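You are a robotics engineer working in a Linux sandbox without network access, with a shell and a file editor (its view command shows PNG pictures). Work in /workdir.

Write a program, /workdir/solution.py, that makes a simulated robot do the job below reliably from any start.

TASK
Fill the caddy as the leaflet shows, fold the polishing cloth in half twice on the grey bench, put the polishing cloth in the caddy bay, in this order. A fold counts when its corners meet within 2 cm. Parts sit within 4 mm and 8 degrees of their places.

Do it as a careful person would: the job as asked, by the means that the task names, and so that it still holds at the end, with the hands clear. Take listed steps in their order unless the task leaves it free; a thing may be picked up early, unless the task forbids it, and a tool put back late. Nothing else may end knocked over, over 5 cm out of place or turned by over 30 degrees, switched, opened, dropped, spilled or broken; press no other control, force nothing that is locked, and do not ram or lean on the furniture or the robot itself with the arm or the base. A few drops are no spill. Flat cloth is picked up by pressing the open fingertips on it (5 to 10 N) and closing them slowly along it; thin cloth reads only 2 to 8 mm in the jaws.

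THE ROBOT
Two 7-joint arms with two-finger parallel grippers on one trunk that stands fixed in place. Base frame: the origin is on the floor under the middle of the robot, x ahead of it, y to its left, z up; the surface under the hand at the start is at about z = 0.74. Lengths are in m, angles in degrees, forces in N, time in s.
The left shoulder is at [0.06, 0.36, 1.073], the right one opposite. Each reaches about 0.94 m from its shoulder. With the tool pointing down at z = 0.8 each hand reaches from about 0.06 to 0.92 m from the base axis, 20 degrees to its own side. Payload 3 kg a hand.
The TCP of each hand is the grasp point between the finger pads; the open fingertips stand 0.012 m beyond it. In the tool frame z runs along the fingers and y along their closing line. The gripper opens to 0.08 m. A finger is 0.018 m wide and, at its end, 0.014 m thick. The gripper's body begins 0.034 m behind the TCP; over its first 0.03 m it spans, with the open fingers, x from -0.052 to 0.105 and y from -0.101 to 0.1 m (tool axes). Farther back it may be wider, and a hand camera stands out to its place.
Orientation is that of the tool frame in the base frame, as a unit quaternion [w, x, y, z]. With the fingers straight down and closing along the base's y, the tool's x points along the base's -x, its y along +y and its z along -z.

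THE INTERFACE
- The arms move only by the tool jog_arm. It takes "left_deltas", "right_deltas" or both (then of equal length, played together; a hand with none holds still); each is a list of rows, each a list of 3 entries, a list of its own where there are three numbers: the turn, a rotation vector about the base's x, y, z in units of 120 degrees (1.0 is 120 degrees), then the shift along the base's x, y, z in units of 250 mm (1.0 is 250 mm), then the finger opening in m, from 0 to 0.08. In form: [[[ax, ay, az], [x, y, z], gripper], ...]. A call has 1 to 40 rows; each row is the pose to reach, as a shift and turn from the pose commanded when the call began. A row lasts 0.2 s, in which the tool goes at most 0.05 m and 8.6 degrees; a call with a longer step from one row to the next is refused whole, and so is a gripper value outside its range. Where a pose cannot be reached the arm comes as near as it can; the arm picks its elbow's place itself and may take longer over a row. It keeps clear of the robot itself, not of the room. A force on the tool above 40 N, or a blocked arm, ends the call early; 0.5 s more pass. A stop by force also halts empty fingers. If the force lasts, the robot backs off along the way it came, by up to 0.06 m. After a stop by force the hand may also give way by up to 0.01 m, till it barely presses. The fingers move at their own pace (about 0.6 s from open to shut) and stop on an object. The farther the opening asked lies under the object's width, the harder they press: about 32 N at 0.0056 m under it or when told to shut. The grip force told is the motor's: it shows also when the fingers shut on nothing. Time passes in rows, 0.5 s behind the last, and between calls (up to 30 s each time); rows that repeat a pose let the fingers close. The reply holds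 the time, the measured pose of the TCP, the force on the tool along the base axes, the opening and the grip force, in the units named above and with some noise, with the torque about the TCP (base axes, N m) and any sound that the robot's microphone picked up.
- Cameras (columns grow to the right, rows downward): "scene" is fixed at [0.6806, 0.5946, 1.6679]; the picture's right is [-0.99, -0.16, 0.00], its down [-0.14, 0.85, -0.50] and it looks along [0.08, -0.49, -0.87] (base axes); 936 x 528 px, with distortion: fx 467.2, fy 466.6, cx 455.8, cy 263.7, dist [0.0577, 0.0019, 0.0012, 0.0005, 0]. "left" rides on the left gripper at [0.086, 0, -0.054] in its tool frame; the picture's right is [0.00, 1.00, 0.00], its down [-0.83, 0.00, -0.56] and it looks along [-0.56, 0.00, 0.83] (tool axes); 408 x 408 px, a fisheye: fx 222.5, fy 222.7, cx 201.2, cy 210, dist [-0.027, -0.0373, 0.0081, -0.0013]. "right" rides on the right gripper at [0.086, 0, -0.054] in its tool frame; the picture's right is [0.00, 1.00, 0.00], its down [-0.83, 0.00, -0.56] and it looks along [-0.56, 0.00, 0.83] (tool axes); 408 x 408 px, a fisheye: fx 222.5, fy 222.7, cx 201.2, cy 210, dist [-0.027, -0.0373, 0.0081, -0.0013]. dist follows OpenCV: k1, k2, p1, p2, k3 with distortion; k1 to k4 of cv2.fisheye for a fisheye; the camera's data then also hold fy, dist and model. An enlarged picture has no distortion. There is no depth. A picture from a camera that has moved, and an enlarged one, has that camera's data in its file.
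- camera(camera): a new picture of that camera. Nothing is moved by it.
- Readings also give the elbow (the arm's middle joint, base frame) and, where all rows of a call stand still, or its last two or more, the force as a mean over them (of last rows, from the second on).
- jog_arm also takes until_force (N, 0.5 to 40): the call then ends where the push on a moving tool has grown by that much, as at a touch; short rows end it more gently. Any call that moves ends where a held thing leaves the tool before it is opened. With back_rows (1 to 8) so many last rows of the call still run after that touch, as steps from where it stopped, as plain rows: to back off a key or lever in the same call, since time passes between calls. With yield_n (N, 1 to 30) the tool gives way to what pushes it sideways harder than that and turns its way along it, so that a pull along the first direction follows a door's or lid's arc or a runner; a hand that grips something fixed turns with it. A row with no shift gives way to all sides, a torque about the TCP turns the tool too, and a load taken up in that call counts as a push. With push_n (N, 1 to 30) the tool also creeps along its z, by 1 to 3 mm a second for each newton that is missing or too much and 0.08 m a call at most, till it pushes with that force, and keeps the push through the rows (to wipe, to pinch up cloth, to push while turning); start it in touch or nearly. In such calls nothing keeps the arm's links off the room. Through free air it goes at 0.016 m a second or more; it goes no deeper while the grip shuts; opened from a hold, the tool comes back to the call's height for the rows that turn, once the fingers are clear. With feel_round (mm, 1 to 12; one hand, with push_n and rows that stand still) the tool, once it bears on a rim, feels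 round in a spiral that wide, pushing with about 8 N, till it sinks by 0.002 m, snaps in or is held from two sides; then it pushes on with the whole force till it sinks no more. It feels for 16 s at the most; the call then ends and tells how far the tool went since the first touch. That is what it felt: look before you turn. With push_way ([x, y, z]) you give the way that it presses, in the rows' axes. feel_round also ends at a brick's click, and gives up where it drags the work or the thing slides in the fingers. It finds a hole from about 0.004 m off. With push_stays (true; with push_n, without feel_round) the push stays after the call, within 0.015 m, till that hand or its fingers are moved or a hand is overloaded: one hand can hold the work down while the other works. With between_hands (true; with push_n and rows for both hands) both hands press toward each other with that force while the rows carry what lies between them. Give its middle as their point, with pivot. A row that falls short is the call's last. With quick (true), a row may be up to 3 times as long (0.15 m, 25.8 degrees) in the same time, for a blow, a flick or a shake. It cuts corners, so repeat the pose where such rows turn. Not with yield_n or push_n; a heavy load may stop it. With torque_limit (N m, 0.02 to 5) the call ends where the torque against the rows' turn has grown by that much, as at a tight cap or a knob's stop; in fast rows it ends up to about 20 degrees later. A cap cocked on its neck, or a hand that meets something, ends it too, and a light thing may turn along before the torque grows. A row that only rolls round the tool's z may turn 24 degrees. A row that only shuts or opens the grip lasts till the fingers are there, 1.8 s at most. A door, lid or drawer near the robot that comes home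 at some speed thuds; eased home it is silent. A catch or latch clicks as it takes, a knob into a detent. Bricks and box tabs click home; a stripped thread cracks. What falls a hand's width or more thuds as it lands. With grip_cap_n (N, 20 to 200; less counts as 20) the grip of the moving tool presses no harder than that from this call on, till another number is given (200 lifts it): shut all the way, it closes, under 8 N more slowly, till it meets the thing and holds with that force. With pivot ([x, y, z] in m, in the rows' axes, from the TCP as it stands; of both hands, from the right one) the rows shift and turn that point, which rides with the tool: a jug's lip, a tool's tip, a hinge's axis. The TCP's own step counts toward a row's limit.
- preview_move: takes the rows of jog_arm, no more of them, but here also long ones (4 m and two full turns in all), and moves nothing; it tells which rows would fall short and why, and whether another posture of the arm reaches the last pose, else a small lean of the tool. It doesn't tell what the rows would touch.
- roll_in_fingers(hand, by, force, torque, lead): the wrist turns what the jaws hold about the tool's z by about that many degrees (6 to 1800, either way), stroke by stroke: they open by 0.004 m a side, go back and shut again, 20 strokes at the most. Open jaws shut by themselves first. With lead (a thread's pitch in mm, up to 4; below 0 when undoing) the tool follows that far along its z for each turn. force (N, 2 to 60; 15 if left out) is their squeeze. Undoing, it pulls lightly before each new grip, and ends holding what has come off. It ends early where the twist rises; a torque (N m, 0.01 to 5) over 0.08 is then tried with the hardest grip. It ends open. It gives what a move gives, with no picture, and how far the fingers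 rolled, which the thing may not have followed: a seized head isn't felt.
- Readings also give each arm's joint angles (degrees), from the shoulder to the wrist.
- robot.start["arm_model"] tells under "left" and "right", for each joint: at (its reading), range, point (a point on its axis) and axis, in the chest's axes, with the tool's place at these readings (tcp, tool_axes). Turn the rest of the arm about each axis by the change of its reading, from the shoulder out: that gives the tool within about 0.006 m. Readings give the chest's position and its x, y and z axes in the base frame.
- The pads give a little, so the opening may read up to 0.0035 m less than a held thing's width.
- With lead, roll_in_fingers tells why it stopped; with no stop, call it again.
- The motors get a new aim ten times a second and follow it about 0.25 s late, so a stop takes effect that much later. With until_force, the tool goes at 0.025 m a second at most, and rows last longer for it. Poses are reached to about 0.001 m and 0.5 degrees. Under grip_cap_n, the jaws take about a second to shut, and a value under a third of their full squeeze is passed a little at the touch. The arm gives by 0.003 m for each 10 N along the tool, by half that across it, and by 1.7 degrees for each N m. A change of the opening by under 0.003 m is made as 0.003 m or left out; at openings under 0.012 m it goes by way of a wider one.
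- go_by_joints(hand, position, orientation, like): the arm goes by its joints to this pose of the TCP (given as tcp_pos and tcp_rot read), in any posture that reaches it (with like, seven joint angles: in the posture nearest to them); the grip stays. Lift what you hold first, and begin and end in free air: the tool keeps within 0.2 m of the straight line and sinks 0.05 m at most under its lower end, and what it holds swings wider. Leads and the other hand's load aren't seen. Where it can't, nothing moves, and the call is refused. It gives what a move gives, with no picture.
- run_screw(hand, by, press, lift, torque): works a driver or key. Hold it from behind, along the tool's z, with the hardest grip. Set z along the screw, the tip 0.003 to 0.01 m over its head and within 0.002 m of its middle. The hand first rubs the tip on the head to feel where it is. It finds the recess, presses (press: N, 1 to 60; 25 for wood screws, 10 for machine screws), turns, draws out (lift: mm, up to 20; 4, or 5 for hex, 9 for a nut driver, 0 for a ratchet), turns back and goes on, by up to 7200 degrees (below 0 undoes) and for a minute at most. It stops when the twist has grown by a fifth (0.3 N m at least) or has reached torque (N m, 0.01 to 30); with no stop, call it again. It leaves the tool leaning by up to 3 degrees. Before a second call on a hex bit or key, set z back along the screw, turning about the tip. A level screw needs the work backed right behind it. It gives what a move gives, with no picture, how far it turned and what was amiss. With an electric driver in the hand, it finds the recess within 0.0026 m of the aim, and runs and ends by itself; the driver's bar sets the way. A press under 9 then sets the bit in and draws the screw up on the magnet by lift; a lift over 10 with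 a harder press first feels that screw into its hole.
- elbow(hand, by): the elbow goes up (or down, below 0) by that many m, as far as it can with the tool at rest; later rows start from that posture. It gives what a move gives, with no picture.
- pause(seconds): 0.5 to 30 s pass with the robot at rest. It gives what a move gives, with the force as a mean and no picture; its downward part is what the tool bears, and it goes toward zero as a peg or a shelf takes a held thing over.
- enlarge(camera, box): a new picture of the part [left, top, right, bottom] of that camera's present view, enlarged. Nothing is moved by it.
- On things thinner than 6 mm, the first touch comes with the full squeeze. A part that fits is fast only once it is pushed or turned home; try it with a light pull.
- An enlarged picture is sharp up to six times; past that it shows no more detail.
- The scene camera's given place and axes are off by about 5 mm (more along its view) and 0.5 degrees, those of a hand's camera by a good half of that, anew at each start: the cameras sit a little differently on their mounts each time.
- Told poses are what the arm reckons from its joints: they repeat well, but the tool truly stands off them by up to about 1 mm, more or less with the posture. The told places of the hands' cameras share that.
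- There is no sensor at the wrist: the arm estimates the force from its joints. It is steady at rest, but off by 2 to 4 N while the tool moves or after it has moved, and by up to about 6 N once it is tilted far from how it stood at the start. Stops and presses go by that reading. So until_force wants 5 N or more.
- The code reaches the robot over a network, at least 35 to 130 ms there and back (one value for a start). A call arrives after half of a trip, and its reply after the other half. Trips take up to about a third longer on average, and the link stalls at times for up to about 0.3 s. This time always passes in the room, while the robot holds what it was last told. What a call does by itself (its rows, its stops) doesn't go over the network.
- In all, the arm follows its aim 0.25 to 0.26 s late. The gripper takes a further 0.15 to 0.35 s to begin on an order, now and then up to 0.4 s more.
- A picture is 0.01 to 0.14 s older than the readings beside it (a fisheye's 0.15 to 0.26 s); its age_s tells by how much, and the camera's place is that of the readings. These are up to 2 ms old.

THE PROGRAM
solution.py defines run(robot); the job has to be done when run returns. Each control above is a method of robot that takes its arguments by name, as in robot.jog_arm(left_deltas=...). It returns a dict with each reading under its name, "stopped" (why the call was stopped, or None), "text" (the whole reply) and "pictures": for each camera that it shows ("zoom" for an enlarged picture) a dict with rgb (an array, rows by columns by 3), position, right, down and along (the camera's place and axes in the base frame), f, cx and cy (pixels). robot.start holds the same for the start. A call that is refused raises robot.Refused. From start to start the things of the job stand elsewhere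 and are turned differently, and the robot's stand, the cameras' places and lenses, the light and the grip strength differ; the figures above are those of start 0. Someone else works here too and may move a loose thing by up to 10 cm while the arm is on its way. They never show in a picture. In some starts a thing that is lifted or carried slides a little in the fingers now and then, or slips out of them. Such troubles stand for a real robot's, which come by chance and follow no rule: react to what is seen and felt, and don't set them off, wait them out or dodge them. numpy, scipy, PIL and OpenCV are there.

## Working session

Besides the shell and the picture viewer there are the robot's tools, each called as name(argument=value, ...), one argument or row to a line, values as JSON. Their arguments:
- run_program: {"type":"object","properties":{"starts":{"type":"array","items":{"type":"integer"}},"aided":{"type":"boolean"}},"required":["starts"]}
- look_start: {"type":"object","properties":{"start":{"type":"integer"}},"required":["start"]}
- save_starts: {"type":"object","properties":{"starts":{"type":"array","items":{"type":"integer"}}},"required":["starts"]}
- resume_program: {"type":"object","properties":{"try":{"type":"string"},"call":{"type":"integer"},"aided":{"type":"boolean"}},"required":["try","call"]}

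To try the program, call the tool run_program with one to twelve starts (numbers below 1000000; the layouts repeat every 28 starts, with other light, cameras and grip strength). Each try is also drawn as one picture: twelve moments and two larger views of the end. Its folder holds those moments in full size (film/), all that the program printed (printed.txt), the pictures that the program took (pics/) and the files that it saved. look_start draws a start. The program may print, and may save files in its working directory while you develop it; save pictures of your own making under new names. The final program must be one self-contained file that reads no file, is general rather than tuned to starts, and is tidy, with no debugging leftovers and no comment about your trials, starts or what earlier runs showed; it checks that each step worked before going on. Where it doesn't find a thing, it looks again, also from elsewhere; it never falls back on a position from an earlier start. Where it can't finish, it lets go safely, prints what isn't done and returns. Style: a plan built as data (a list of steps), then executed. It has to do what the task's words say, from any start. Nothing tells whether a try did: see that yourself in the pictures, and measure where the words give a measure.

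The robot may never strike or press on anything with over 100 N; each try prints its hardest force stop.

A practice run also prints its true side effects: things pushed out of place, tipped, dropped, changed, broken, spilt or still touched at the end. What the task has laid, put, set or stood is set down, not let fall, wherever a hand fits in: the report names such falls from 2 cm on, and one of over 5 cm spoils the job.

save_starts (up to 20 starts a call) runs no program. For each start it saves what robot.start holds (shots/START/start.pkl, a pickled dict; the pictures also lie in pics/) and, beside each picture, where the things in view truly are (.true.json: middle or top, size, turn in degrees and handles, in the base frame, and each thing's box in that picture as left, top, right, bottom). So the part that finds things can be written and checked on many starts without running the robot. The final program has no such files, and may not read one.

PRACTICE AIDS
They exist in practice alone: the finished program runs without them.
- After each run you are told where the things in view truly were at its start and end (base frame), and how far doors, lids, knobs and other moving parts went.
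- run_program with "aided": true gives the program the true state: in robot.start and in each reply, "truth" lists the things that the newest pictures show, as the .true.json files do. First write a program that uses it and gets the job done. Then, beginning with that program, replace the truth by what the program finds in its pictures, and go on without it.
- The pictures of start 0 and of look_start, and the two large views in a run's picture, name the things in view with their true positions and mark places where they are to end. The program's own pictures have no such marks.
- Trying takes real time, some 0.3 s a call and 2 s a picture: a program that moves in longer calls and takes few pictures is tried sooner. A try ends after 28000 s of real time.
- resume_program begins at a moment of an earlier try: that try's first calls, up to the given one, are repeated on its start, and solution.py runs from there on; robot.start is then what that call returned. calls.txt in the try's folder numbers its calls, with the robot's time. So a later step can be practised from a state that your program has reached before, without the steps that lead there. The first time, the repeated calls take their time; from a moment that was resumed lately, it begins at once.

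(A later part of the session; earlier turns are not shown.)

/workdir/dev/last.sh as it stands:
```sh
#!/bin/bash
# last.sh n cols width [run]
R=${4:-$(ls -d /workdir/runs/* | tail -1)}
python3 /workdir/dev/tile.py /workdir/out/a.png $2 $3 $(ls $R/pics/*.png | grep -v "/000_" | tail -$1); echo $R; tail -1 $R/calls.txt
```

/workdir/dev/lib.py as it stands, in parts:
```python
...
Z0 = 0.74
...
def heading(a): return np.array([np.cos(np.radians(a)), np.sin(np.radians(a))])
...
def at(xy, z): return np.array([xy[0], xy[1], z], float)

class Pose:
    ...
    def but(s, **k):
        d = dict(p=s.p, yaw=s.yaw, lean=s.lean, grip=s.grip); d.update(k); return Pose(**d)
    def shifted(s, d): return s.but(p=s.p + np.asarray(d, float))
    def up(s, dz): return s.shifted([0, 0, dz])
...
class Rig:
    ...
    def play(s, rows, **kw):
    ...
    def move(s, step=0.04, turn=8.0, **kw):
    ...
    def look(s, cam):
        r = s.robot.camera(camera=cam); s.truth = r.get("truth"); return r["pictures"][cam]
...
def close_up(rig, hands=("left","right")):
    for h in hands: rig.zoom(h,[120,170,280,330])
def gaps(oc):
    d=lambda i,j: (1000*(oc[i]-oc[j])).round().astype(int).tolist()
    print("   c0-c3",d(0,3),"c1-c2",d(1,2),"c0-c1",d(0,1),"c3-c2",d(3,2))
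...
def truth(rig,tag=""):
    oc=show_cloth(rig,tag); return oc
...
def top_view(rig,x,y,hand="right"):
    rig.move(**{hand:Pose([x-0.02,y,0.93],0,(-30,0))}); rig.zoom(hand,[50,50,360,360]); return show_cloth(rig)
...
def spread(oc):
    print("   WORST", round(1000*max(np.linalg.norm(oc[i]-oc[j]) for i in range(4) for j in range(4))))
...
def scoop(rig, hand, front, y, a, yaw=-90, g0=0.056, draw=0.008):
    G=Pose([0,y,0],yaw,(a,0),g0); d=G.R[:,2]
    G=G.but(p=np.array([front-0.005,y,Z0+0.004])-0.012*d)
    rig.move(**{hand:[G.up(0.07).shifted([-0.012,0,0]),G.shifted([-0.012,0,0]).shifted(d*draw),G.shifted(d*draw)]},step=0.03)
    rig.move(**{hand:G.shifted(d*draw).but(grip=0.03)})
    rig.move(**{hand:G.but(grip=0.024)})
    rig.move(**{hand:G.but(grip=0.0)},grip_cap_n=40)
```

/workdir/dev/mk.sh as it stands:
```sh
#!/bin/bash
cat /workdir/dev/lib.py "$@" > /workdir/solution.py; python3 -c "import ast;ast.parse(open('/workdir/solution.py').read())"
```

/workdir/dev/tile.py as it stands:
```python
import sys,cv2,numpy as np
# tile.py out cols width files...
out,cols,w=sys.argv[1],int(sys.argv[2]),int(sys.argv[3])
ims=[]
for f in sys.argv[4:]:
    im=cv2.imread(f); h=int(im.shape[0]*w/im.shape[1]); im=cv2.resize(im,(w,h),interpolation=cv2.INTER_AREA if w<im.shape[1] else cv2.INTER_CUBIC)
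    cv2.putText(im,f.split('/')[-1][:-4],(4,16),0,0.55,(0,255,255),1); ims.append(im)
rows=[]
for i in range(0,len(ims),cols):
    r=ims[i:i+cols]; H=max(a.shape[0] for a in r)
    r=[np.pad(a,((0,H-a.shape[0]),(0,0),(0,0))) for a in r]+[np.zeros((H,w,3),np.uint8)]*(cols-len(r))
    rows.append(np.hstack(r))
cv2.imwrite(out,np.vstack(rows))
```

resume_program(
  try="032_start17",
  call=161,
  aided=true,
)

```text
start 17: the program ran to its end; ended at 308 s after 18 calls; force stops 0; side effects: none; picture: runs/034_start17/film.png
truly, at the start (base frame, m): care caddy middle [0.539, 0.36, 0.752], turned -89.0 degrees; pocket spray middle [0.538, -0.225, 0.789], turned -90.0 degrees; swab tube middle [0.63, -0.202, 0.776], turned -96.0 degrees; dusting brush middle [0.442, -0.206, 0.781], turned -87.0 degrees; polishing cloth middle [0.541, 0.036, 0.755], its own corners [[0.573, 0.102, 0.746], [0.51, 0.059, 0.741], [0.499, -0.083, 0.741], [0.645, 0.063, 0.741]], 25% lying open; grey bench top [0.738, 0.125, 0.74], turned -90.0 degrees; caddy bay top [0.511, 0.359, 0.744], turned -89.0 degrees
truly, at the end (base frame, m): care caddy middle [0.537, 0.359, 0.752], turned -89.0 degrees; pocket spray middle [0.633, 0.427, 0.793], turned 57.0 degrees; swab tube middle [0.635, 0.356, 0.78], turned 35.0 degrees; dusting brush middle [0.636, 0.293, 0.785], turned 50.0 degrees; polishing cloth middle [0.54, -0.047, 0.745], its own corners [[0.607, 0.025, 0.742], [0.612, 0.016, 0.743], [0.605, 0.016, 0.745], [0.61, 0.023, 0.741]], 27% lying open; grey bench top [0.738, 0.125, 0.74], turned -90.0 degrees; caddy bay top [0.509, 0.359, 0.744], turned -89.0 degrees
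des [296.   6. 295.   5.] diag [292. 299.]
  t=289.1 real 2.1 rows 2  l [0.4072, -0.0507, 0.8321] F[3.3, -1.3, -0.3] w0.08 g0.1  
  t=291.5 real 1.6 rows 9  l [0.3306, -0.0499, 0.7456] F[1.3, -1.9, -0.5] w0.056 g0.0  
  t=292.9 real 2.4 rows 1  l [0.3307, -0.0498, 0.7456] F[1.4, -2.0, -0.5] w0.03 g0.0  
  t=294.1 real 2.6 rows 1  l [0.3262, -0.05, 0.752] F[2.2, -1.9, 0.0] w0.023 g0.0  
  t=295.3 real 3.4 rows 1 {'grip_cap_n': 40} l [0.3269, -0.0507, 0.7546] F[2.9, 0.0, 7.6] w0.0043 g23.1  
 CLOTH [[604, 23, 744], [312, 17, 758], [315, 15, 754], [607, 21, 741]] top 0.763 open 0.5 sides [292.   5. 292.   5.] diag [289. 296.]
   c0-c3 [-3, 2, 3] c1-c2 [-3, 2, 4] c0-c1 [292, 6, -14] c3-c2 [292, 6, -13]
  t=298.4 real 10.9 rows 11  l [0.4583, -0.0499, 0.8729] F[2.5, -0.2, -0.1] w0.0027 g22.8  
 CLOTH [[604, 23, 744], [501, 1, 874], [464, 16, 878], [607, 21, 741]] top 0.881 open 0.3 sides [167.  40. 198.   5.] diag [194. 171.]
   c0-c3 [-3, 2, 3] c1-c2 [37, -15, -4] c0-c1 [103, 22, -130] c3-c2 [143, 5, -137]
  t=300.5 real 8.0 rows 7  l [0.5582, -0.0503, 0.7986] F[1.0, -1.2, 0.4] w0.0027 g23.5  
 CLOTH [[604, 22, 744], [594, -10, 765], [582, -4, 776], [607, 21, 741]] top 0.805 open 0.27 sides [40. 17. 50.  4.] diag [47. 41.]
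   c0-c3 [-3, 1, 3] c1-c2 [12, -6, -11] c0-c1 [10, 32, -21] c3-c2 [25, 25, -35]
  t=301.8 real 6.0 rows 3  l [0.5854, -0.0502, 0.7671] F[2.5, -0.2, 1.6] w0.0027 g23.0  
 CLOTH [[607, 24, 745], [610, 12, 757], [602, 12, 764], [610, 22, 741]] top 0.774 open 0.27 sides [17. 11. 26.  5.] diag [23. 19.]
   c0-c3 [-3, 2, 4] c1-c2 [8, 0, -7] c0-c1 [-3, 12, -12] c3-c2 [8, 10, -23]
  t=302.9 real 3.6 rows 1  l [0.5852, -0.0501, 0.7667] F[1.0, 0.2, 1.0] w0.0158 g0.1  
 CLOTH [[607, 24, 744], [612, 12, 751], [605, 14, 755], [610, 22, 741]] top 0.772 open 0.27 sides [15.  8. 17.  5.] diag [15. 14.]
   c0-c3 [-3, 2, 3] c1-c2 [7, -2, -4] c0-c1 [-5, 12, -7] c3-c2 [5, 8, -14]
  t=304.9 real 5.0 rows 7  l [0.6057, -0.0502, 0.8162] F[1.4, 1.4, 0.0] w0.0158 g0.0  
 CLOTH [[607, 25, 742], [612, 16, 743], [605, 16, 745], [610, 23, 741]] top 0.768 open 0.27 sides [10.  7.  9.  4.] diag [10.  8.]
   c0-c3 [-3, 2, 1] c1-c2 [7, 0, -2] c0-c1 [-5, 9, -1] c3-c2 [5, 7, -4]
  t=308.1 real 3.1 rows 12  l [0.4881, -0.0507, 0.9287] F[1.0, -0.7, 0.5] w0.08 g0.1  
 CLOTH [[607, 25, 742], [612, 16, 743], [605, 16, 745], [610, 23, 741]] top 0.768 open 0.27 sides [10.  7.  9.  4.] diag [10.  8.]
   c0-c3 [-3, 2, 1] c1-c2 [7, 0, -2] c0-c1 [-5, 9, -1] c3-c2 [5, 7, -4]
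   WORST 10
```

```bash
cd /workdir; dev/last.sh 7 4 360; head -12 $(ls -d runs/* | tail -1)/printed.txt | cut -c1-220
```

```text
/workdir/runs/034_start17
179 308.1 s enlarge
 CLOTH [[605, 23, 744], [309, 19, 740], [313, 17, 736], [608, 21, 741]] top 0.75 open 0.51 sides [296.   6. 295.   5.] diag [292. 299.]
  t=289.1 real 2.1 rows 2  l [0.4072, -0.0507, 0.8321] F[3.3, -1.3, -0.3] w0.08 g0.1  
  t=291.5 real 1.6 rows 9  l [0.3306, -0.0499, 0.7456] F[1.3, -1.9, -0.5] w0.056 g0.0  
  t=292.9 real 2.4 rows 1  l [0.3307, -0.0498, 0.7456] F[1.4, -2.0, -0.5] w0.03 g0.0  
  t=294.1 real 2.6 rows 1  l [0.3262, -0.05, 0.752] F[2.2, -1.9, 0.0] w0.023 g0.0  
  t=295.3 real 3.4 rows 1 {'grip_cap_n': 40} l [0.3269, -0.0507, 0.7546] F[2.9, 0.0, 7.6] w0.0043 g23.1  
 CLOTH [[604, 23, 744], [312, 17, 758], [315, 15, 754], [607, 21, 741]] top 0.763 open 0.5 sides [292.   5. 292.   5.] diag [289. 296.]
   c0-c3 [-3, 2, 3] c1-c2 [-3, 2, 4] c0-c1 [292, 6, -14] c3-c2 [292, 6, -13]
  t=298.4 real 10.9 rows 11  l [0.4583, -0.0499, 0.8729] F[2.5, -0.2, -0.1] w0.0027 g22.8  
 CLOTH [[604, 23, 744], [501, 1, 874], [464, 16, 878], [607, 21, 741]] top 0.881 open 0.3 sides [167.  40. 198.   5.] diag [194. 171.]
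   c0-c3 [-3, 2, 3] c1-c2 [37, -15, -4] c0-c1 [103, 22, -130] c3-c2 [143, 5, -137]
  t=300.5 real 8.0 rows 7  l [0.5582, -0.0503, 0.7986] F[1.0, -1.2, 0.4] w0.0027 g23.5  
```

View /workdir/out/a.png

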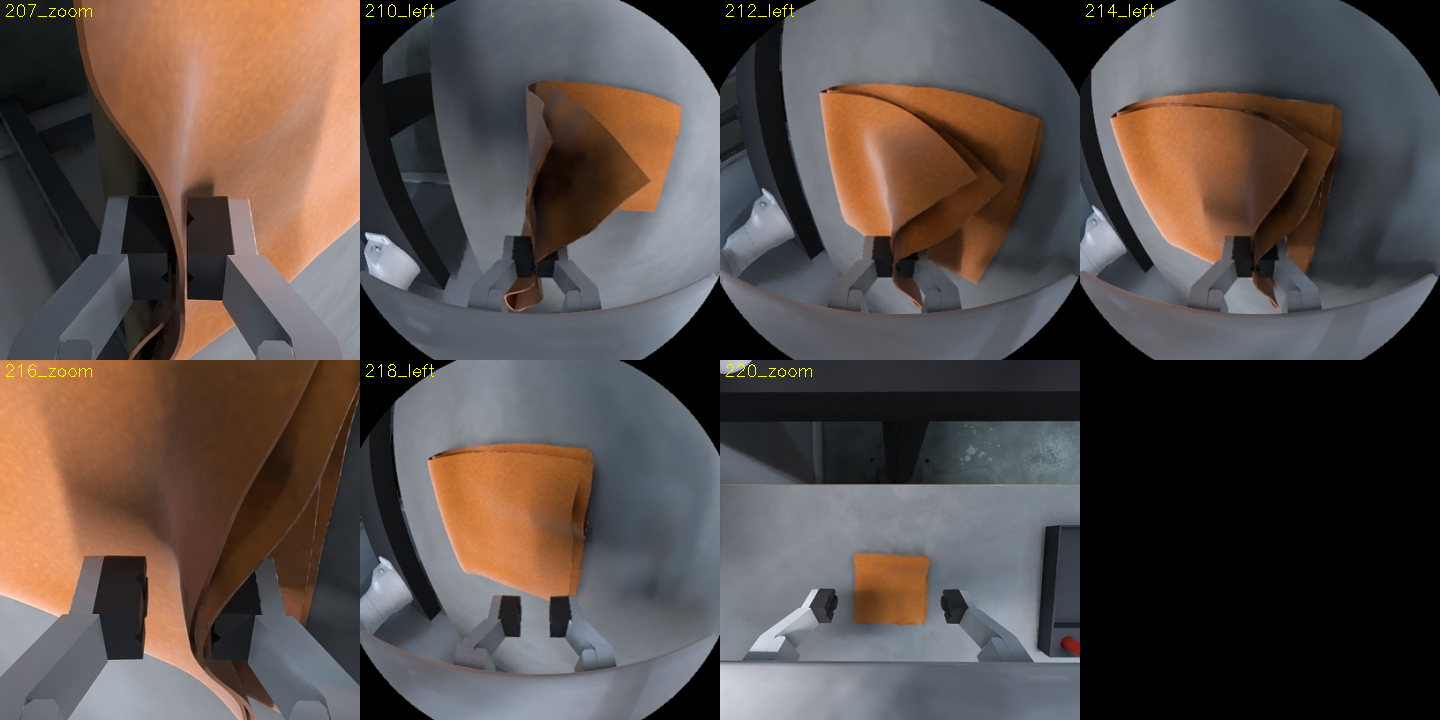

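```bash
cd /workdir; sed -i 's/front-0.005,y,Z0+0.004/front-0.007,y,Z0+0.006/' dev/lib.py
cat > dev/e29.py <<'EOF'

def run(robot):
    rig = Rig(robot); rig.truth = robot.start["truth"]; front=0.338
    oc=truth(rig); y=-0.051; near=0.466
    L=Pose([0.54,y,Z0+0.022],-90,grip=0.08)
    rig.move(left=[L.up(0.05),L]); rig.play({"left":[L]*4},push_n=5)
    rig.move(left=rig.pose["left"].shifted([front-0.028-near,0,0]),step=0.02,push_n=5); gaps(truth(rig))
    rig.move(left=[rig.pose["left"].up(0.08)]); rig.look("left")
    scoop(rig,"left",front,y+0.01,35); close_up(rig,["left"]); gaps(truth(rig))
    def P(x,h,l): return Pose([front+x,y+0.01,Z0+h],-90,(l,0),0)
    rig.move(left=[P(0.0,0.08,25),P(0.05,0.17,0)],step=0.025); rig.look("left"); gaps(truth(rig))
    bay=np.array([0.509,0.359]); t=-heading(-89)
    def Q(s,h,l): return Pose(at(bay+t*s,Z0+h),1,-t*l,0)
    rig.move(left=[Q(-0.16,0.17,0),Q(-0.135,0.14,0)],step=0.025); rig.look("left"); gaps(truth(rig))
    rig.move(left=[Q(-0.06,0.11,15),Q(0.02,0.06,25)],step=0.02); rig.look("left"); gaps(truth(rig))
    rig.move(left=[Q(0.06,0.036,25)],step=0.015); rig.look("left"); gaps(truth(rig))
    rig.move(left=rig.pose["left"].but(grip=0.022)); close_up(rig,["left"]); gaps(truth(rig))
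    rig.move(left=[rig.pose["left"].shifted(at(t*0.012,0.025)),rig.pose["left"].shifted(at(t*0.015,0.06))],step=0.01); rig.look("left"); gaps(truth(rig))
    oc=top_view(rig,bay[0]-0.05,bay[1],"left"); gaps(oc); spread(oc)
EOF
dev/mk.sh dev/e29.py
```

```text
(no output)
```

resume_program(
  try="034_start17",
  call=179,
  aided=true,
)

```text
start 17: the program ran to its end; ended at 343 s after 24 calls; force stops 0; side effects: none; picture: runs/035_start17/film.png
truly, at the start (base frame, m): care caddy middle [0.539, 0.36, 0.752], turned -89.0 degrees; pocket spray middle [0.538, -0.225, 0.789], turned -90.0 degrees; swab tube middle [0.63, -0.202, 0.776], turned -96.0 degrees; dusting brush middle [0.442, -0.206, 0.781], turned -87.0 degrees; polishing cloth middle [0.541, 0.036, 0.755], its own corners [[0.573, 0.102, 0.746], [0.51, 0.059, 0.741], [0.499, -0.083, 0.741], [0.645, 0.063, 0.741]], 25% lying open; grey bench top [0.738, 0.125, 0.74], turned -90.0 degrees; caddy bay top [0.511, 0.359, 0.744], turned -89.0 degrees
truly, at the end (base frame, m): care caddy middle [0.537, 0.359, 0.752], turned -89.0 degrees; pocket spray middle [0.633, 0.427, 0.793], turned 57.0 degrees; swab tube middle [0.635, 0.356, 0.78], turned 35.0 degrees; dusting brush middle [0.636, 0.293, 0.785], turned 50.0 degrees; polishing cloth middle [0.512, 0.369, 0.748], its own corners [[0.438, 0.298, 0.746], [0.442, 0.301, 0.745], [0.435, 0.325, 0.746], [0.439, 0.299, 0.75]], 27% lying open; grey bench top [0.738, 0.125, 0.74], turned -90.0 degrees; caddy bay top [0.509, 0.359, 0.744], turned -89.0 degrees
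1.8 real 5.5 rows 1  l [0.3232, -0.0403, 0.7534] F[1.1, -1.8, -1.3] w0.022 g0.1  
  t=327.3 real 22.7 rows 1 {'grip_cap_n': 40} l [0.323, -0.0402, 0.7544] F[2.3, -2.3, 2.0] w0.007 g5.7  
 CLOTH [[452, 24, 742], [455, 16, 744], [442, 19, 746], [455, 22, 741]] top 0.779 open 0.26 sides [ 9. 13. 14.  4.] diag [12.  7.]
   c0-c3 [-3, 2, 1] c1-c2 [13, -3, -2] c0-c1 [-3, 8, -2] c3-c2 [13, 3, -5]
  t=329.7 real 15.2 rows 8  l [0.3868, -0.0406, 0.9077] F[-0.1, -0.4, 0.9] w0.0032 g22.6  
 CLOTH [[362, 19, 770], [385, 24, 772], [394, 29, 795], [358, 19, 771]] top 0.923 open 0.08 sides [24. 25. 44.  4.] diag [42. 27.]
   c0-c3 [4, 0, -1] c1-c2 [-9, -5, -23] c0-c1 [-23, -5, -2] c3-c2 [-36, -10, -24]
  t=333.2 real 12.1 rows 14  l [0.5101, 0.2247, 0.8772] F[1.8, -1.0, -0.5] w0.0032 g23.0  
 CLOTH [[456, 204, 741], [450, 233, 741], [445, 228, 764], [459, 195, 743]] top 0.892 open 0.09 sides [30. 24. 42. 10.] diag [35. 39.]
   c0-c3 [-3, 9, -2] c1-c2 [5, 5, -23] c0-c1 [6, -29, 0] c3-c2 [14, -33, -21]
  t=335.8 real 9.1 rows 10  l [0.5069, 0.3795, 0.7977] F[1.4, 0.7, 1.3] w0.0032 g22.7  
 CLOTH [[439, 266, 747], [442, 270, 745], [435, 295, 746], [441, 266, 749]] top 0.813 open 0.21 sides [ 5. 26. 30.  3.] diag [29.  6.]
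   c0-c3 [-2, 0, -2] c1-c2 [7, -25, -1] c0-c1 [-3, -4, 2] c3-c2 [6, -29, 3]
  t=337.3 real 4.3 rows 4  l [0.507, 0.4194, 0.7742] F[0.2, -0.3, 1.9] w0.0035 g22.3  
 CLOTH [[439, 298, 746], [442, 301, 745], [435, 325, 746], [439, 298, 750]] top 0.791 open 0.23 sides [ 4. 25. 28.  4.] diag [27.  7.]
   c0-c3 [0, 0, -4] c1-c2 [7, -24, -1] c0-c1 [-3, -3, 1] c3-c2 [4, -27, 4]
  t=338.5 real 3.7 rows 1  l [0.5072, 0.4193, 0.7732] F[2.4, -0.1, 0.8] w0.0225 g0.0  
 CLOTH [[439, 298, 746], [442, 301, 745], [435, 325, 746], [439, 298, 750]] top 0.78 open 0.25 sides [ 4. 25. 28.  4.] diag [27.  7.]
   c0-c3 [0, 0, -4] c1-c2 [7, -24, -1] c0-c1 [-3, -3, 1] c3-c2 [4, -27, 4]
  t=340.6 real 5.5 rows 7  l [0.5069, 0.4345, 0.8331] F[2.7, 0.3, -0.7] w0.0225 g0.0  
 CLOTH [[438, 298, 746], [442, 301, 745], [435, 325, 746], [439, 299, 750]] top 0.766 open 0.27 sides [ 5. 25. 27.  4.] diag [27.  6.]
   c0-c3 [-1, -1, -4] c1-c2 [7, -24, -1] c0-c1 [-4, -3, 1] c3-c2 [4, -26, 4]
  t=342.4 real 1.4 rows 6  l [0.4374, 0.36, 0.9278] F[2.2, 0.3, 0.8] w0.0795 g0.0  
 CLOTH [[438, 298, 746], [442, 301, 745], [435, 325, 746], [439, 299, 750]] top 0.766 open 0.27 sides [ 5. 25. 27.  4.] diag [27.  6.]
   c0-c3 [-1, -1, -4] c1-c2 [7, -24, -1] c0-c1 [-4, -3, 1] c3-c2 [4, -26, 4]
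   WORST 27
```

```bash
cd /workdir; dev/last.sh 9 5 330; head -16 $(ls -d runs/* | tail -1)/printed.txt | cut -c1-220
```

```text
/workdir/runs/035_start17
203 342.5 s enlarge
 CLOTH [[607, 25, 742], [612, 16, 743], [605, 16, 745], [610, 23, 741]] top 0.768 open 0.27 sides [10.  7.  9.  4.] diag [10.  8.]
  t=312.3 real 6.4 rows 18  l [0.5402, -0.051, 0.7619] F[0.6, 0.6, 0.0] w0.08 g0.0  
  t=313.7 real 6.6 rows 4 {'push_n': 5} l [0.5407, -0.0506, 0.7564] F[0.4, -1.5, 5.3] w0.08 g0.0  
  t=315.9 real 11.6 rows 8 {'push_n': 5} l [0.3855, -0.0513, 0.7563] F[2.2, -1.1, 6.4] w0.08 g0.0  
 CLOTH [[452, 24, 742], [457, 15, 743], [451, 16, 745], [455, 22, 741]] top 0.766 open 0.27 sides [10.  6.  8.  4.] diag [9. 8.]
   c0-c3 [-3, 2, 1] c1-c2 [6, -1, -2] c0-c1 [-5, 9, -1] c3-c2 [4, 6, -4]
  t=316.9 real 4.8 rows 2  l [0.3848, -0.05, 0.8326] F[1.9, 0.1, -0.4] w0.08 g0.0  
  t=319.3 real 3.1 rows 9  l [0.3271, -0.0399, 0.747] F[0.4, -0.6, -1.3] w0.056 g0.0  
  t=320.5 real 4.1 rows 1  l [0.3273, -0.0399, 0.7471] F[0.4, -2.0, -0.1] w0.03 g0.2  
  t=321.8 real 5.5 rows 1  l [0.3232, -0.0403, 0.7534] F[1.1, -1.8, -1.3] w0.022 g0.1  
  t=327.3 real 22.7 rows 1 {'grip_cap_n': 40} l [0.323, -0.0402, 0.7544] F[2.3, -2.3, 2.0] w0.007 g5.7  
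 CLOTH [[452, 24, 742], [455, 16, 744], [442, 19, 746], [455, 22, 741]] top 0.779 open 0.26 sides [ 9. 13. 14.  4.] diag [12.  7.]
   c0-c3 [-3, 2, 1] c1-c2 [13, -3, -2] c0-c1 [-3, 8, -2] c3-c2 [13, 3, -5]
  t=329.7 real 15.2 rows 8  l [0.3868, -0.0406, 0.9077] F[-0.1, -0.4, 0.9] w0.0032 g22.6  
 CLOTH [[362, 19, 770], [385, 24, 772], [394, 29, 795], [358, 19, 771]] top 0.923 open 0.08 sides [24. 25. 44.  4.] diag [42. 27.]
   c0-c3 [4, 0, -1] c1-c2 [-9, -5, -23] c0-c1 [-23, -5, -2] c3-c2 [-36, -10, -24]
```

View /workdir/out/a.png

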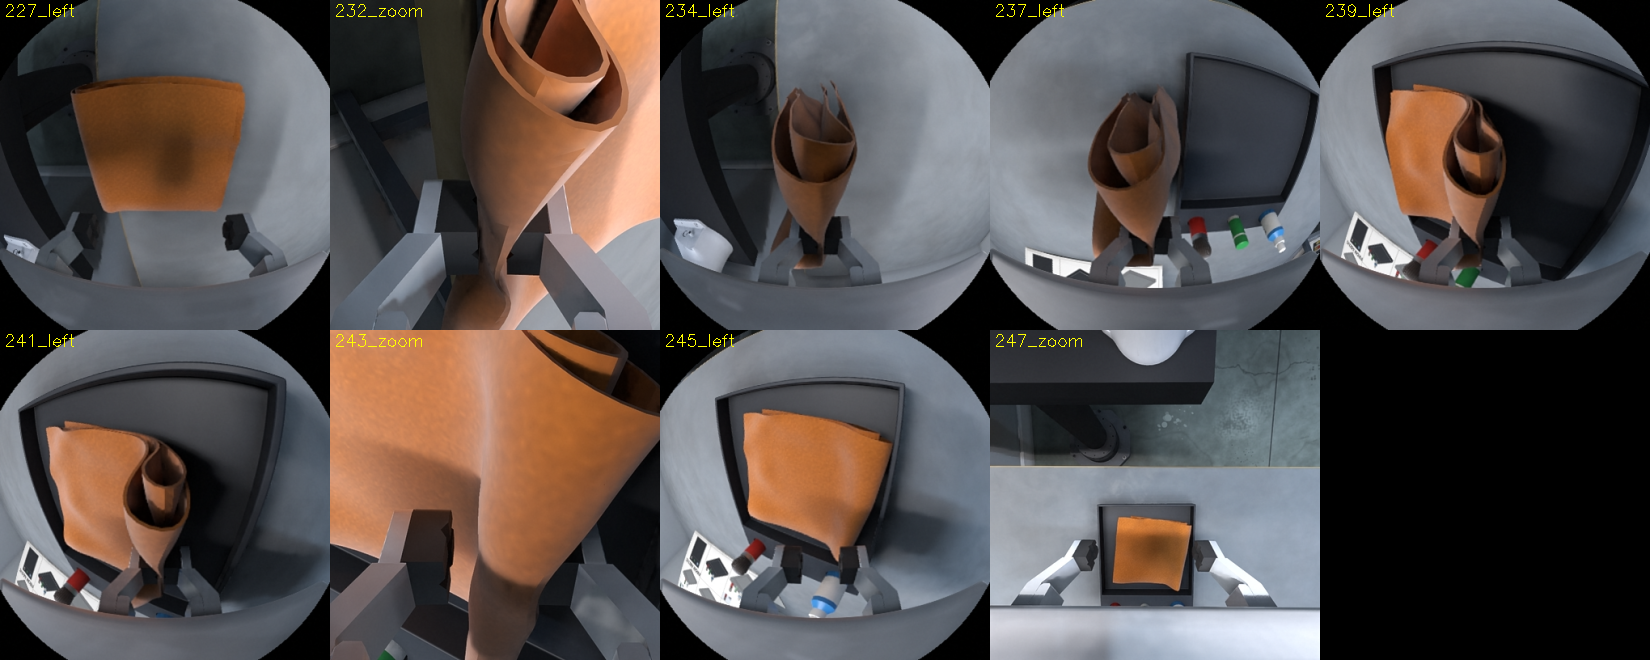

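```bash
cd /workdir; cat > dev/e30.py <<'EOF'

def run(robot):
    rig = Rig(robot); rig.truth = robot.start["truth"]; front=0.338
    oc=truth(rig); y=-0.051
    L=Pose([0.55,y,Z0+0.022],-180,grip=0.08)
    rig.move(left=[L.up(0.05),L]); rig.play({"left":[L]*4},push_n=5)
    z=rig.pose["left"].p[2]
    rig.move(left=[Pose([0.47,y,z],0),Pose([front-0.028+0.059,y,z],0)],step=0.02,turn=8,push_n=5); gaps(truth(rig))
    rig.move(left=[rig.pose["left"].up(0.08)]); rig.look("left")
    y-=0.01
    scoop(rig,"left",front,y,35); close_up(rig,["left"]); gaps(truth(rig))
    def P(x,h,l): return Pose([front+x,y,Z0+h],-90,(l,0),0)
    rig.move(left=[P(0.0,0.08,25),P(0.05,0.18,0)],step=0.025); rig.look("left"); gaps(truth(rig))
    bay=np.array([0.509,0.359]); t=-heading(-89)
    def Q(s,h,l): return Pose(at(bay+t*s+[0.01,0],Z0+h),1,-t*l,0)
    rig.move(left=[Q(-0.16,0.18,0),Q(-0.075,0.18,0),Q(-0.075,0.15,0)],step=0.025); rig.look("left"); gaps(truth(rig))
    rig.move(left=[Q(-0.04,0.11,15),Q(0.02,0.06,25)],step=0.02); rig.look("left"); gaps(truth(rig))
    rig.move(left=[Q(0.05,0.032,25)],step=0.015); rig.look("left"); gaps(truth(rig))
    rig.move(left=rig.pose["left"].but(grip=0.02)); close_up(rig,["left"]); gaps(truth(rig))
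    rig.move(left=[rig.pose["left"].shifted(at(t*0.012,0.025)),rig.pose["left"].shifted(at(t*0.015,0.06))],step=0.01); rig.look("left"); gaps(truth(rig))
    oc=top_view(rig,bay[0]-0.05,bay[1],"left"); gaps(oc); spread(oc)
EOF
dev/mk.sh dev/e30.py
```

```text
(no output)
```

resume_program(
  try="034_start17",
  call=179,
  aided=true,
)

```text
start 17: the program ran to its end; ended at 348 s after 26 calls; force stops 0; side effects: none; picture: runs/036_start17/film.png
truly, at the start (base frame, m): care caddy middle [0.539, 0.36, 0.752], turned -89.0 degrees; pocket spray middle [0.538, -0.225, 0.789], turned -90.0 degrees; swab tube middle [0.63, -0.202, 0.776], turned -96.0 degrees; dusting brush middle [0.442, -0.206, 0.781], turned -87.0 degrees; polishing cloth middle [0.541, 0.036, 0.755], its own corners [[0.573, 0.102, 0.746], [0.51, 0.059, 0.741], [0.499, -0.083, 0.741], [0.645, 0.063, 0.741]], 25% lying open; grey bench top [0.738, 0.125, 0.74], turned -90.0 degrees; caddy bay top [0.511, 0.359, 0.744], turned -89.0 degrees
truly, at the end (base frame, m): care caddy middle [0.537, 0.359, 0.752], turned -89.0 degrees; pocket spray middle [0.633, 0.427, 0.793], turned 57.0 degrees; swab tube middle [0.635, 0.356, 0.78], turned 35.0 degrees; dusting brush middle [0.636, 0.293, 0.785], turned 50.0 degrees; polishing cloth middle [0.513, 0.36, 0.75], its own corners [[0.581, 0.428, 0.748], [0.573, 0.438, 0.747], [0.57, 0.44, 0.746], [0.581, 0.419, 0.753]], 26% lying open; grey bench top [0.738, 0.125, 0.74], turned -90.0 degrees; caddy bay top [0.509, 0.359, 0.744], turned -89.0 degrees
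  t=331.5 real 2.7 rows 1  l [0.323, -0.06, 0.7532] F[1.8, 0.3, -0.8] w0.022 g0.1  
  t=333.0 real 4.1 rows 1 {'grip_cap_n': 40} l [0.3235, -0.0608, 0.756] F[1.5, -0.1, 6.5] w0.006 g22.9  
 CLOTH [[313, -124, 750], [309, -118, 753], [315, -120, 754], [309, -119, 744]] top 0.768 open 0.25 sides [ 8.  6. 12.  9.] diag [6. 9.]
   c0-c3 [4, -5, 6] c1-c2 [-6, 2, -1] c0-c1 [4, -6, -3] c3-c2 [-6, 1, -10]
  t=335.3 real 9.1 rows 8  l [0.3861, -0.0602, 0.9182] F[1.6, -1.0, 0.1] w0.0043 g23.4  
 CLOTH [[365, -118, 920], [388, -118, 929], [391, -119, 924], [355, -110, 914]] top 0.929 open 0.08 sides [25.  6. 38. 14.] diag [26. 37.]
   c0-c3 [10, -8, 6] c1-c2 [-3, 1, 5] c0-c1 [-23, 0, -9] c3-c2 [-36, 9, -10]
  t=339.5 real 13.5 rows 18  l [0.519, 0.2846, 0.8879] F[1.3, -0.6, 1.7] w0.0045 g22.7  
 CLOTH [[581, 270, 889], [576, 291, 898], [577, 294, 895], [579, 265, 884]] top 0.898 open 0.08 sides [23.  4. 31.  7.] diag [25. 30.]
   c0-c3 [2, 5, 5] c1-c2 [-1, -3, 3] c0-c1 [5, -21, -9] c3-c2 [2, -29, -11]
  t=341.6 real 7.8 rows 7  l [0.5171, 0.3795, 0.7985] F[1.9, 0.0, 1.5] w0.0045 g22.8  
 CLOTH [[582, 390, 793], [570, 401, 798], [551, 420, 786], [579, 384, 790]] top 0.805 open 0.22 sides [17. 29. 46.  7.] diag [44. 21.]
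   c0-c3 [3, 6, 3] c1-c2 [19, -19, 12] c0-c1 [12, -11, -5] c3-c2 [28, -36, 4]
  t=342.8 real 5.1 rows 3  l [0.5163, 0.4094, 0.7699] F[1.9, -0.9, 0.1] w0.0045 g23.2  
 CLOTH [[581, 420, 767], [570, 431, 769], [570, 431, 767], [578, 415, 766]] top 0.776 open 0.24 sides [16.  2. 18.  6.] diag [16. 18.]
   c0-c3 [3, 5, 1] c1-c2 [0, 0, 2] c0-c1 [11, -11, -2] c3-c2 [8, -16, -1]
  t=344.1 real 3.9 rows 1  l [0.5163, 0.4094, 0.7699] F[1.3, -1.8, 1.5] w0.0205 g0.0  
 CLOTH [[581, 426, 759], [571, 435, 761], [570, 436, 759], [579, 418, 759]] top 0.773 open 0.25 sides [14.  2. 20.  8.] diag [15. 19.]
   c0-c3 [2, 8, 0] c1-c2 [1, -1, 2] c0-c1 [10, -9, -2] c3-c2 [9, -18, 0]
  t=346.1 real 4.2 rows 7  l [0.5163, 0.4251, 0.8294] F[2.1, -0.6, 0.0] w0.0205 g0.0  
 CLOTH [[581, 428, 748], [573, 438, 747], [570, 440, 746], [581, 419, 753]] top 0.767 open 0.26 sides [13.  4. 25. 10.] diag [16. 21.]
   c0-c3 [0, 9, -5] c1-c2 [3, -2, 1] c0-c1 [8, -10, 1] c3-c2 [11, -21, 7]
  t=348.0 real 1.1 rows 6  l [0.4372, 0.3601, 0.9281] F[2.3, 0.7, -1.0] w0.08 g0.0  
 CLOTH [[581, 428, 748], [573, 438, 747], [570, 440, 746], [581, 419, 753]] top 0.767 open 0.26 sides [13.  4. 25. 10.] diag [16. 21.]
   c0-c3 [0, 9, -5] c1-c2 [3, -2, 1] c0-c1 [8, -10, 1] c3-c2 [11, -21, 7]
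   WORST 25
```

```bash
cd /workdir; dev/last.sh 9 5 330; head -18 $(ls -d runs/* | tail -1)/printed.txt | cut -c1-220
```

```text
/workdir/runs/036_start17
205 348.0 s enlarge
 CLOTH [[607, 25, 742], [612, 16, 743], [605, 16, 745], [610, 23, 741]] top 0.768 open 0.27 sides [10.  7.  9.  4.] diag [10.  8.]
  t=313.1 real 3.2 rows 22  l [0.5389, -0.0507, 0.8335] F[1.8, 1.0, 0.1] w0.08 g0.0  
  t=315.1 real 1.7 rows 7  l [0.5504, -0.051, 0.7628] F[1.5, -1.1, 1.3] w0.08 g0.0  
  t=316.4 real 2.9 rows 4 {'push_n': 5} l [0.5505, -0.051, 0.7569] F[1.0, -0.7, 0.5] w0.08 g0.1  
  t=320.8 real 13.6 rows 19 {'push_n': 5} l [0.4844, -0.0507, 0.7563] F[2.8, -0.1, 5.4] w0.0798 g0.1  
  t=323.4 real 7.4 rows 10 {'push_n': 5} l [0.3699, -0.0516, 0.7561] F[2.6, -0.8, 5.9] w0.08 g0.0  
 CLOTH [[313, -125, 740], [309, -117, 742], [316, -118, 747], [312, -122, 733]] top 0.768 open 0.26 sides [ 9.  9. 15.  8.] diag [10. 11.]
   c0-c3 [1, -3, 7] c1-c2 [-7, 1, -5] c0-c1 [4, -8, -2] c3-c2 [-4, -4, -14]
  t=324.4 real 1.9 rows 2  l [0.3686, -0.0509, 0.8334] F[1.4, 0.0, -1.2] w0.08 g0.1  
  t=329.0 real 2.9 rows 20  l [0.3271, -0.0597, 0.7463] F[1.3, -1.2, -0.4] w0.056 g0.1  
  t=330.2 real 2.1 rows 1  l [0.3271, -0.0597, 0.7463] F[1.4, -1.2, -0.4] w0.03 g0.1  
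  t=331.5 real 2.7 rows 1  l [0.323, -0.06, 0.7532] F[1.8, 0.3, -0.8] w0.022 g0.1  
  t=333.0 real 4.1 rows 1 {'grip_cap_n': 40} l [0.3235, -0.0608, 0.756] F[1.5, -0.1, 6.5] w0.006 g22.9  
 CLOTH [[313, -124, 750], [309, -118, 753], [315, -120, 754], [309, -119, 744]] top 0.768 open 0.25 sides [ 8.  6. 12.  9.] diag [6. 9.]
   c0-c3 [4, -5, 6] c1-c2 [-6, 2, -1] c0-c1 [4, -6, -3] c3-c2 [-6, 1, -10]
  t=335.3 real 9.1 rows 8  l [0.3861, -0.0602, 0.9182] F[1.6, -1.0, 0.1] w0.0043 g23.4  
 CLOTH [[365, -118, 920], [388, -118, 929], [391, -119, 924], [355, -110, 914]] top 0.929 open 0.08 sides [25.  6. 38. 14.] diag [26. 37.]
   c0-c3 [10, -8, 6] c1-c2 [-3, 1, 5] c0-c1 [-23, 0, -9] c3-c2 [-36, 9, -10]
```

View /workdir/out/a.png

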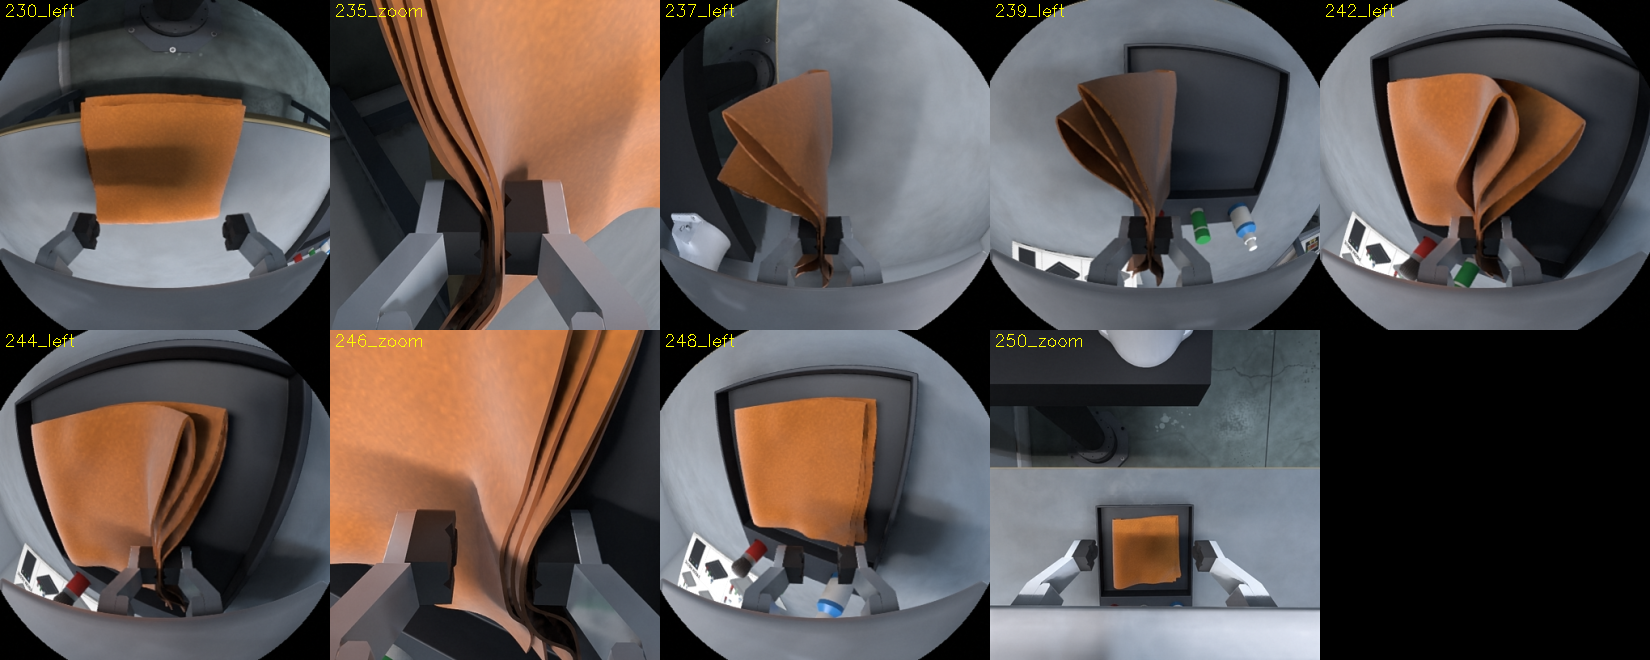

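```bash
cd /workdir; grep -n "" runs/036_start17/calls.txt | sed -n 186,196p; cat > dev/e31.py <<'EOF'

def run(robot):
    rig = Rig(robot); rig.truth = robot.start["truth"]; front=0.338
    y=-0.061
    rig.pose["left"].grip=0.0
    def P(x,h,l): return Pose([front+x,y,Z0+h],-90,(l,0),0)
    rig.move(left=[P(0.0,0.08,25),P(0.05,0.18,0)],step=0.025); gaps(truth(rig))
    bay=np.array([0.509,0.359]); t=-heading(1)
    def Q(s,h,l): return Pose(at(bay+t*s+[0,-0.01],Z0+h),-89,-t*l,0)
    rig.move(left=[Q(-0.06,0.18,0),Q(-0.065,0.155,0)],step=0.025); rig.look("left"); gaps(truth(rig))
    rig.move(left=[Q(-0.04,0.115,15),Q(0.02,0.06,25)],step=0.02); rig.look("left"); gaps(truth(rig))
    rig.move(left=[Q(0.055,0.03,25)],step=0.015); rig.look("left"); gaps(truth(rig))
    rig.move(left=rig.pose["left"].but(grip=0.02)); close_up(rig,["left"]); gaps(truth(rig))
    rig.move(left=[rig.pose["left"].shifted(at(t*0.012,0.025)),rig.pose["left"].shifted(at(t*0.015,0.06))],step=0.01); rig.look("left"); gaps(truth(rig))
    oc=top_view(rig,bay[0]-0.05,bay[1],"left"); gaps(oc); spread(oc)
EOF
dev/mk.sh dev/e31.py
```

```text
186:186 324.4 s camera
187:187 329.0 s jog_arm
188:188 330.2 s jog_arm
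189:189 331.5 s jog_arm
190:190 333.0 s jog_arm
191:191 333.1 s enlarge
192:192 335.3 s jog_arm
193:193 335.3 s camera
194:194 339.5 s jog_arm
195:195 339.6 s camera
196:196 341.6 s jog_arm
```

resume_program(
  try="036_start17",
  call=192,
  aided=true,
)

```text
start 17: the program ran to its end; ended at 355 s after 13 calls; force stops 0; side effects: none; picture: runs/037_start17/film.png
truly, at the start (base frame, m): care caddy middle [0.539, 0.36, 0.752], turned -89.0 degrees; pocket spray middle [0.538, -0.225, 0.789], turned -90.0 degrees; swab tube middle [0.63, -0.202, 0.776], turned -96.0 degrees; dusting brush middle [0.442, -0.206, 0.781], turned -87.0 degrees; polishing cloth middle [0.541, 0.036, 0.755], its own corners [[0.573, 0.102, 0.746], [0.51, 0.059, 0.741], [0.499, -0.083, 0.741], [0.645, 0.063, 0.741]], 25% lying open; grey bench top [0.738, 0.125, 0.74], turned -90.0 degrees; caddy bay top [0.511, 0.359, 0.744], turned -89.0 degrees
truly, at the end (base frame, m): care caddy middle [0.537, 0.359, 0.752], turned -89.0 degrees; pocket spray middle [0.633, 0.427, 0.793], turned 57.0 degrees; swab tube middle [0.635, 0.356, 0.78], turned 35.0 degrees; dusting brush middle [0.636, 0.293, 0.785], turned 50.0 degrees; polishing cloth middle [0.51, 0.355, 0.753], its own corners [[0.448, 0.285, 0.745], [0.443, 0.291, 0.746], [0.449, 0.29, 0.75], [0.44, 0.297, 0.745]], 25% lying open; grey bench top [0.738, 0.125, 0.74], turned -90.0 degrees; caddy bay top [0.509, 0.359, 0.744], turned -89.0 degrees
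  t=338.0 real 8.3 rows 10  l [0.3886, -0.0612, 0.9196] F[1.9, -1.6, -0.5] w0.0043 g22.9  
 CLOTH [[371, -121, 920], [386, -120, 929], [389, -120, 925], [366, -117, 915]] top 0.929 open 0.08 sides [18.  5. 25.  8.] diag [19. 25.]
   c0-c3 [5, -4, 5] c1-c2 [-3, 0, 4] c0-c1 [-15, -1, -9] c3-c2 [-23, 3, -10]
  t=342.6 real 10.9 rows 20  l [0.5745, 0.3506, 0.894] F[0.7, -1.1, -1.0] w0.0043 g23.1  
 CLOTH [[558, 290, 895], [572, 292, 903], [575, 292, 899], [553, 293, 890]] top 0.903 open 0.09 sides [16.  5. 24.  8.] diag [18. 23.]
   c0-c3 [5, -3, 5] c1-c2 [-3, 0, 4] c0-c1 [-14, -2, -8] c3-c2 [-22, 1, -9]
  t=344.9 real 7.9 rows 8  l [0.4888, 0.3487, 0.7992] F[2.1, -2.6, 0.8] w0.0043 g23.8  
 CLOTH [[471, 291, 787], [473, 294, 797], [481, 291, 797], [453, 318, 775]] top 0.806 open 0.21 sides [11.  9. 45. 35.] diag [14. 38.]
   c0-c3 [18, -27, 12] c1-c2 [-8, 3, 0] c0-c1 [-2, -3, -10] c3-c2 [-28, 27, -22]
   OFF left [0.0098 0.0004 0.0079]
  t=346.4 real 4.7 rows 4  l [0.4638, 0.3484, 0.7779] F[1.1, 0.0, 0.3] w0.0043 g22.9  ['left hand out of reach, approached as far as the arm can: row 4 (row 4: joint 6 at its end (1 is at the shoulder); short by 0.012 m and 0.0 degrees)']
 CLOTH [[454, 285, 771], [450, 292, 776], [458, 290, 778], [446, 296, 760]] top 0.784 open 0.23 sides [ 9.  8. 22. 17.] diag [ 9. 17.]
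   c0-c3 [8, -11, 11] c1-c2 [-8, 2, -2] c0-c1 [4, -7, -5] c3-c2 [-12, 6, -18]
  t=347.6 real 3.0 rows 1  l [0.4639, 0.3484, 0.778] F[1.1, -0.1, 0.2] w0.0203 g0.0  
 CLOTH [[449, 286, 763], [443, 293, 767], [450, 291, 770], [442, 299, 755]] top 0.781 open 0.24 sides [10.  8. 19. 17.] diag [ 9. 13.]
   c0-c3 [7, -13, 8] c1-c2 [-7, 2, -3] c0-c1 [6, -7, -4] c3-c2 [-8, 8, -15]
  t=349.7 real 5.4 rows 7  l [0.4485, 0.3474, 0.8374] F[2.5, -1.0, 0.0] w0.0203 g0.0  
 CLOTH [[448, 285, 745], [443, 291, 746], [449, 290, 750], [440, 297, 745]] top 0.772 open 0.25 sides [ 8.  7. 12. 14.] diag [7. 7.]
   c0-c3 [8, -12, 0] c1-c2 [-6, 1, -4] c0-c1 [5, -6, -1] c3-c2 [-9, 7, -5]
  t=354.8 real 3.6 rows 18  l [0.4388, 0.3586, 0.9297] F[0.8, 0.7, -0.8] w0.0798 g0.1  
 CLOTH [[448, 285, 745], [443, 291, 746], [449, 290, 750], [440, 297, 745]] top 0.772 open 0.25 sides [ 8.  7. 12. 14.] diag [7. 7.]
   c0-c3 [8, -12, 0] c1-c2 [-6, 1, -4] c0-c1 [5, -6, -1] c3-c2 [-9, 7, -5]
   WORST 14
```

```bash
cd /workdir; dev/last.sh 6 6 280; head -8 $(ls -d runs/* | tail -1)/printed.txt | cut -c1-220
```

```text
/workdir/runs/037_start17
205 354.9 s enlarge
  t=338.0 real 8.3 rows 10  l [0.3886, -0.0612, 0.9196] F[1.9, -1.6, -0.5] w0.0043 g22.9  
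 CLOTH [[371, -121, 920], [386, -120, 929], [389, -120, 925], [366, -117, 915]] top 0.929 open 0.08 sides [18.  5. 25.  8.] diag [19. 25.]
   c0-c3 [5, -4, 5] c1-c2 [-3, 0, 4] c0-c1 [-15, -1, -9] c3-c2 [-23, 3, -10]
  t=342.6 real 10.9 rows 20  l [0.5745, 0.3506, 0.894] F[0.7, -1.1, -1.0] w0.0043 g23.1  
 CLOTH [[558, 290, 895], [572, 292, 903], [575, 292, 899], [553, 293, 890]] top 0.903 open 0.09 sides [16.  5. 24.  8.] diag [18. 23.]
   c0-c3 [5, -3, 5] c1-c2 [-3, 0, 4] c0-c1 [-14, -2, -8] c3-c2 [-22, 1, -9]
  t=344.9 real 7.9 rows 8  l [0.4888, 0.3487, 0.7992] F[2.1, -2.6, 0.8] w0.0043 g23.8  
 CLOTH [[471, 291, 787], [473, 294, 797], [481, 291, 797], [453, 318, 775]] top 0.806 open 0.21 sides [11.  9. 45. 35.] diag [14. 38.]
```

View /workdir/out/a.png

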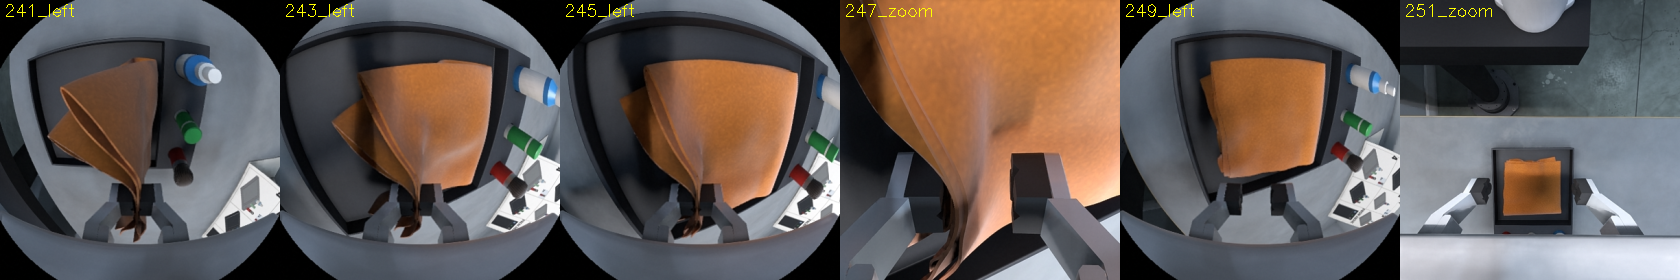

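```bash
cd /workdir; sed -i 's/front-0.007,y,Z0+0.006/front-0.008,y,Z0+0.007/' dev/lib.py; cat > dev/e31.py <<'EOF'

def run(robot):
    rig = Rig(robot); rig.truth = robot.start["truth"]; front=0.338
    off=0.034; y=-0.051-off
    scoop(rig,"left",front,y,35); close_up(rig,["left"]); gaps(truth(rig))
    def P(x,h,l): return Pose([front+x,y,Z0+h],-90,(l,0),0)
    rig.move(left=[P(0.0,0.08,25),P(0.05,0.185,0)],step=0.025); gaps(truth(rig))
    bay=np.array([0.509,0.359]); t=-heading(1)
    def Q(s,h,l): return Pose(at(bay+t*s+[0,-off],Z0+h),-89,-t*l,0)
    rig.move(left=[Q(-0.06,0.185,0),Q(-0.065,0.155,0)],step=0.025); rig.look("left"); gaps(truth(rig))
    rig.move(left=[Q(-0.04,0.115,15),Q(0.025,0.06,20)],step=0.02); rig.look("left"); gaps(truth(rig))
    rig.move(left=[Q(0.06,0.04,20),Q(0.055,0.028,20)],step=0.015); rig.look("left"); gaps(truth(rig))
    rig.move(left=rig.pose["left"].but(grip=0.02)); close_up(rig,["left"]); gaps(truth(rig))
    rig.move(left=[rig.pose["left"].shifted(at(t*0.012,0.025)),rig.pose["left"].shifted(at(t*0.015,0.06))],step=0.01); rig.look("left"); gaps(truth(rig))
    oc=top_view(rig,bay[0]-0.05,bay[1],"left"); gaps(oc); spread(oc)
EOF
dev/mk.sh dev/e31.py
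```

```text
(no output)
```

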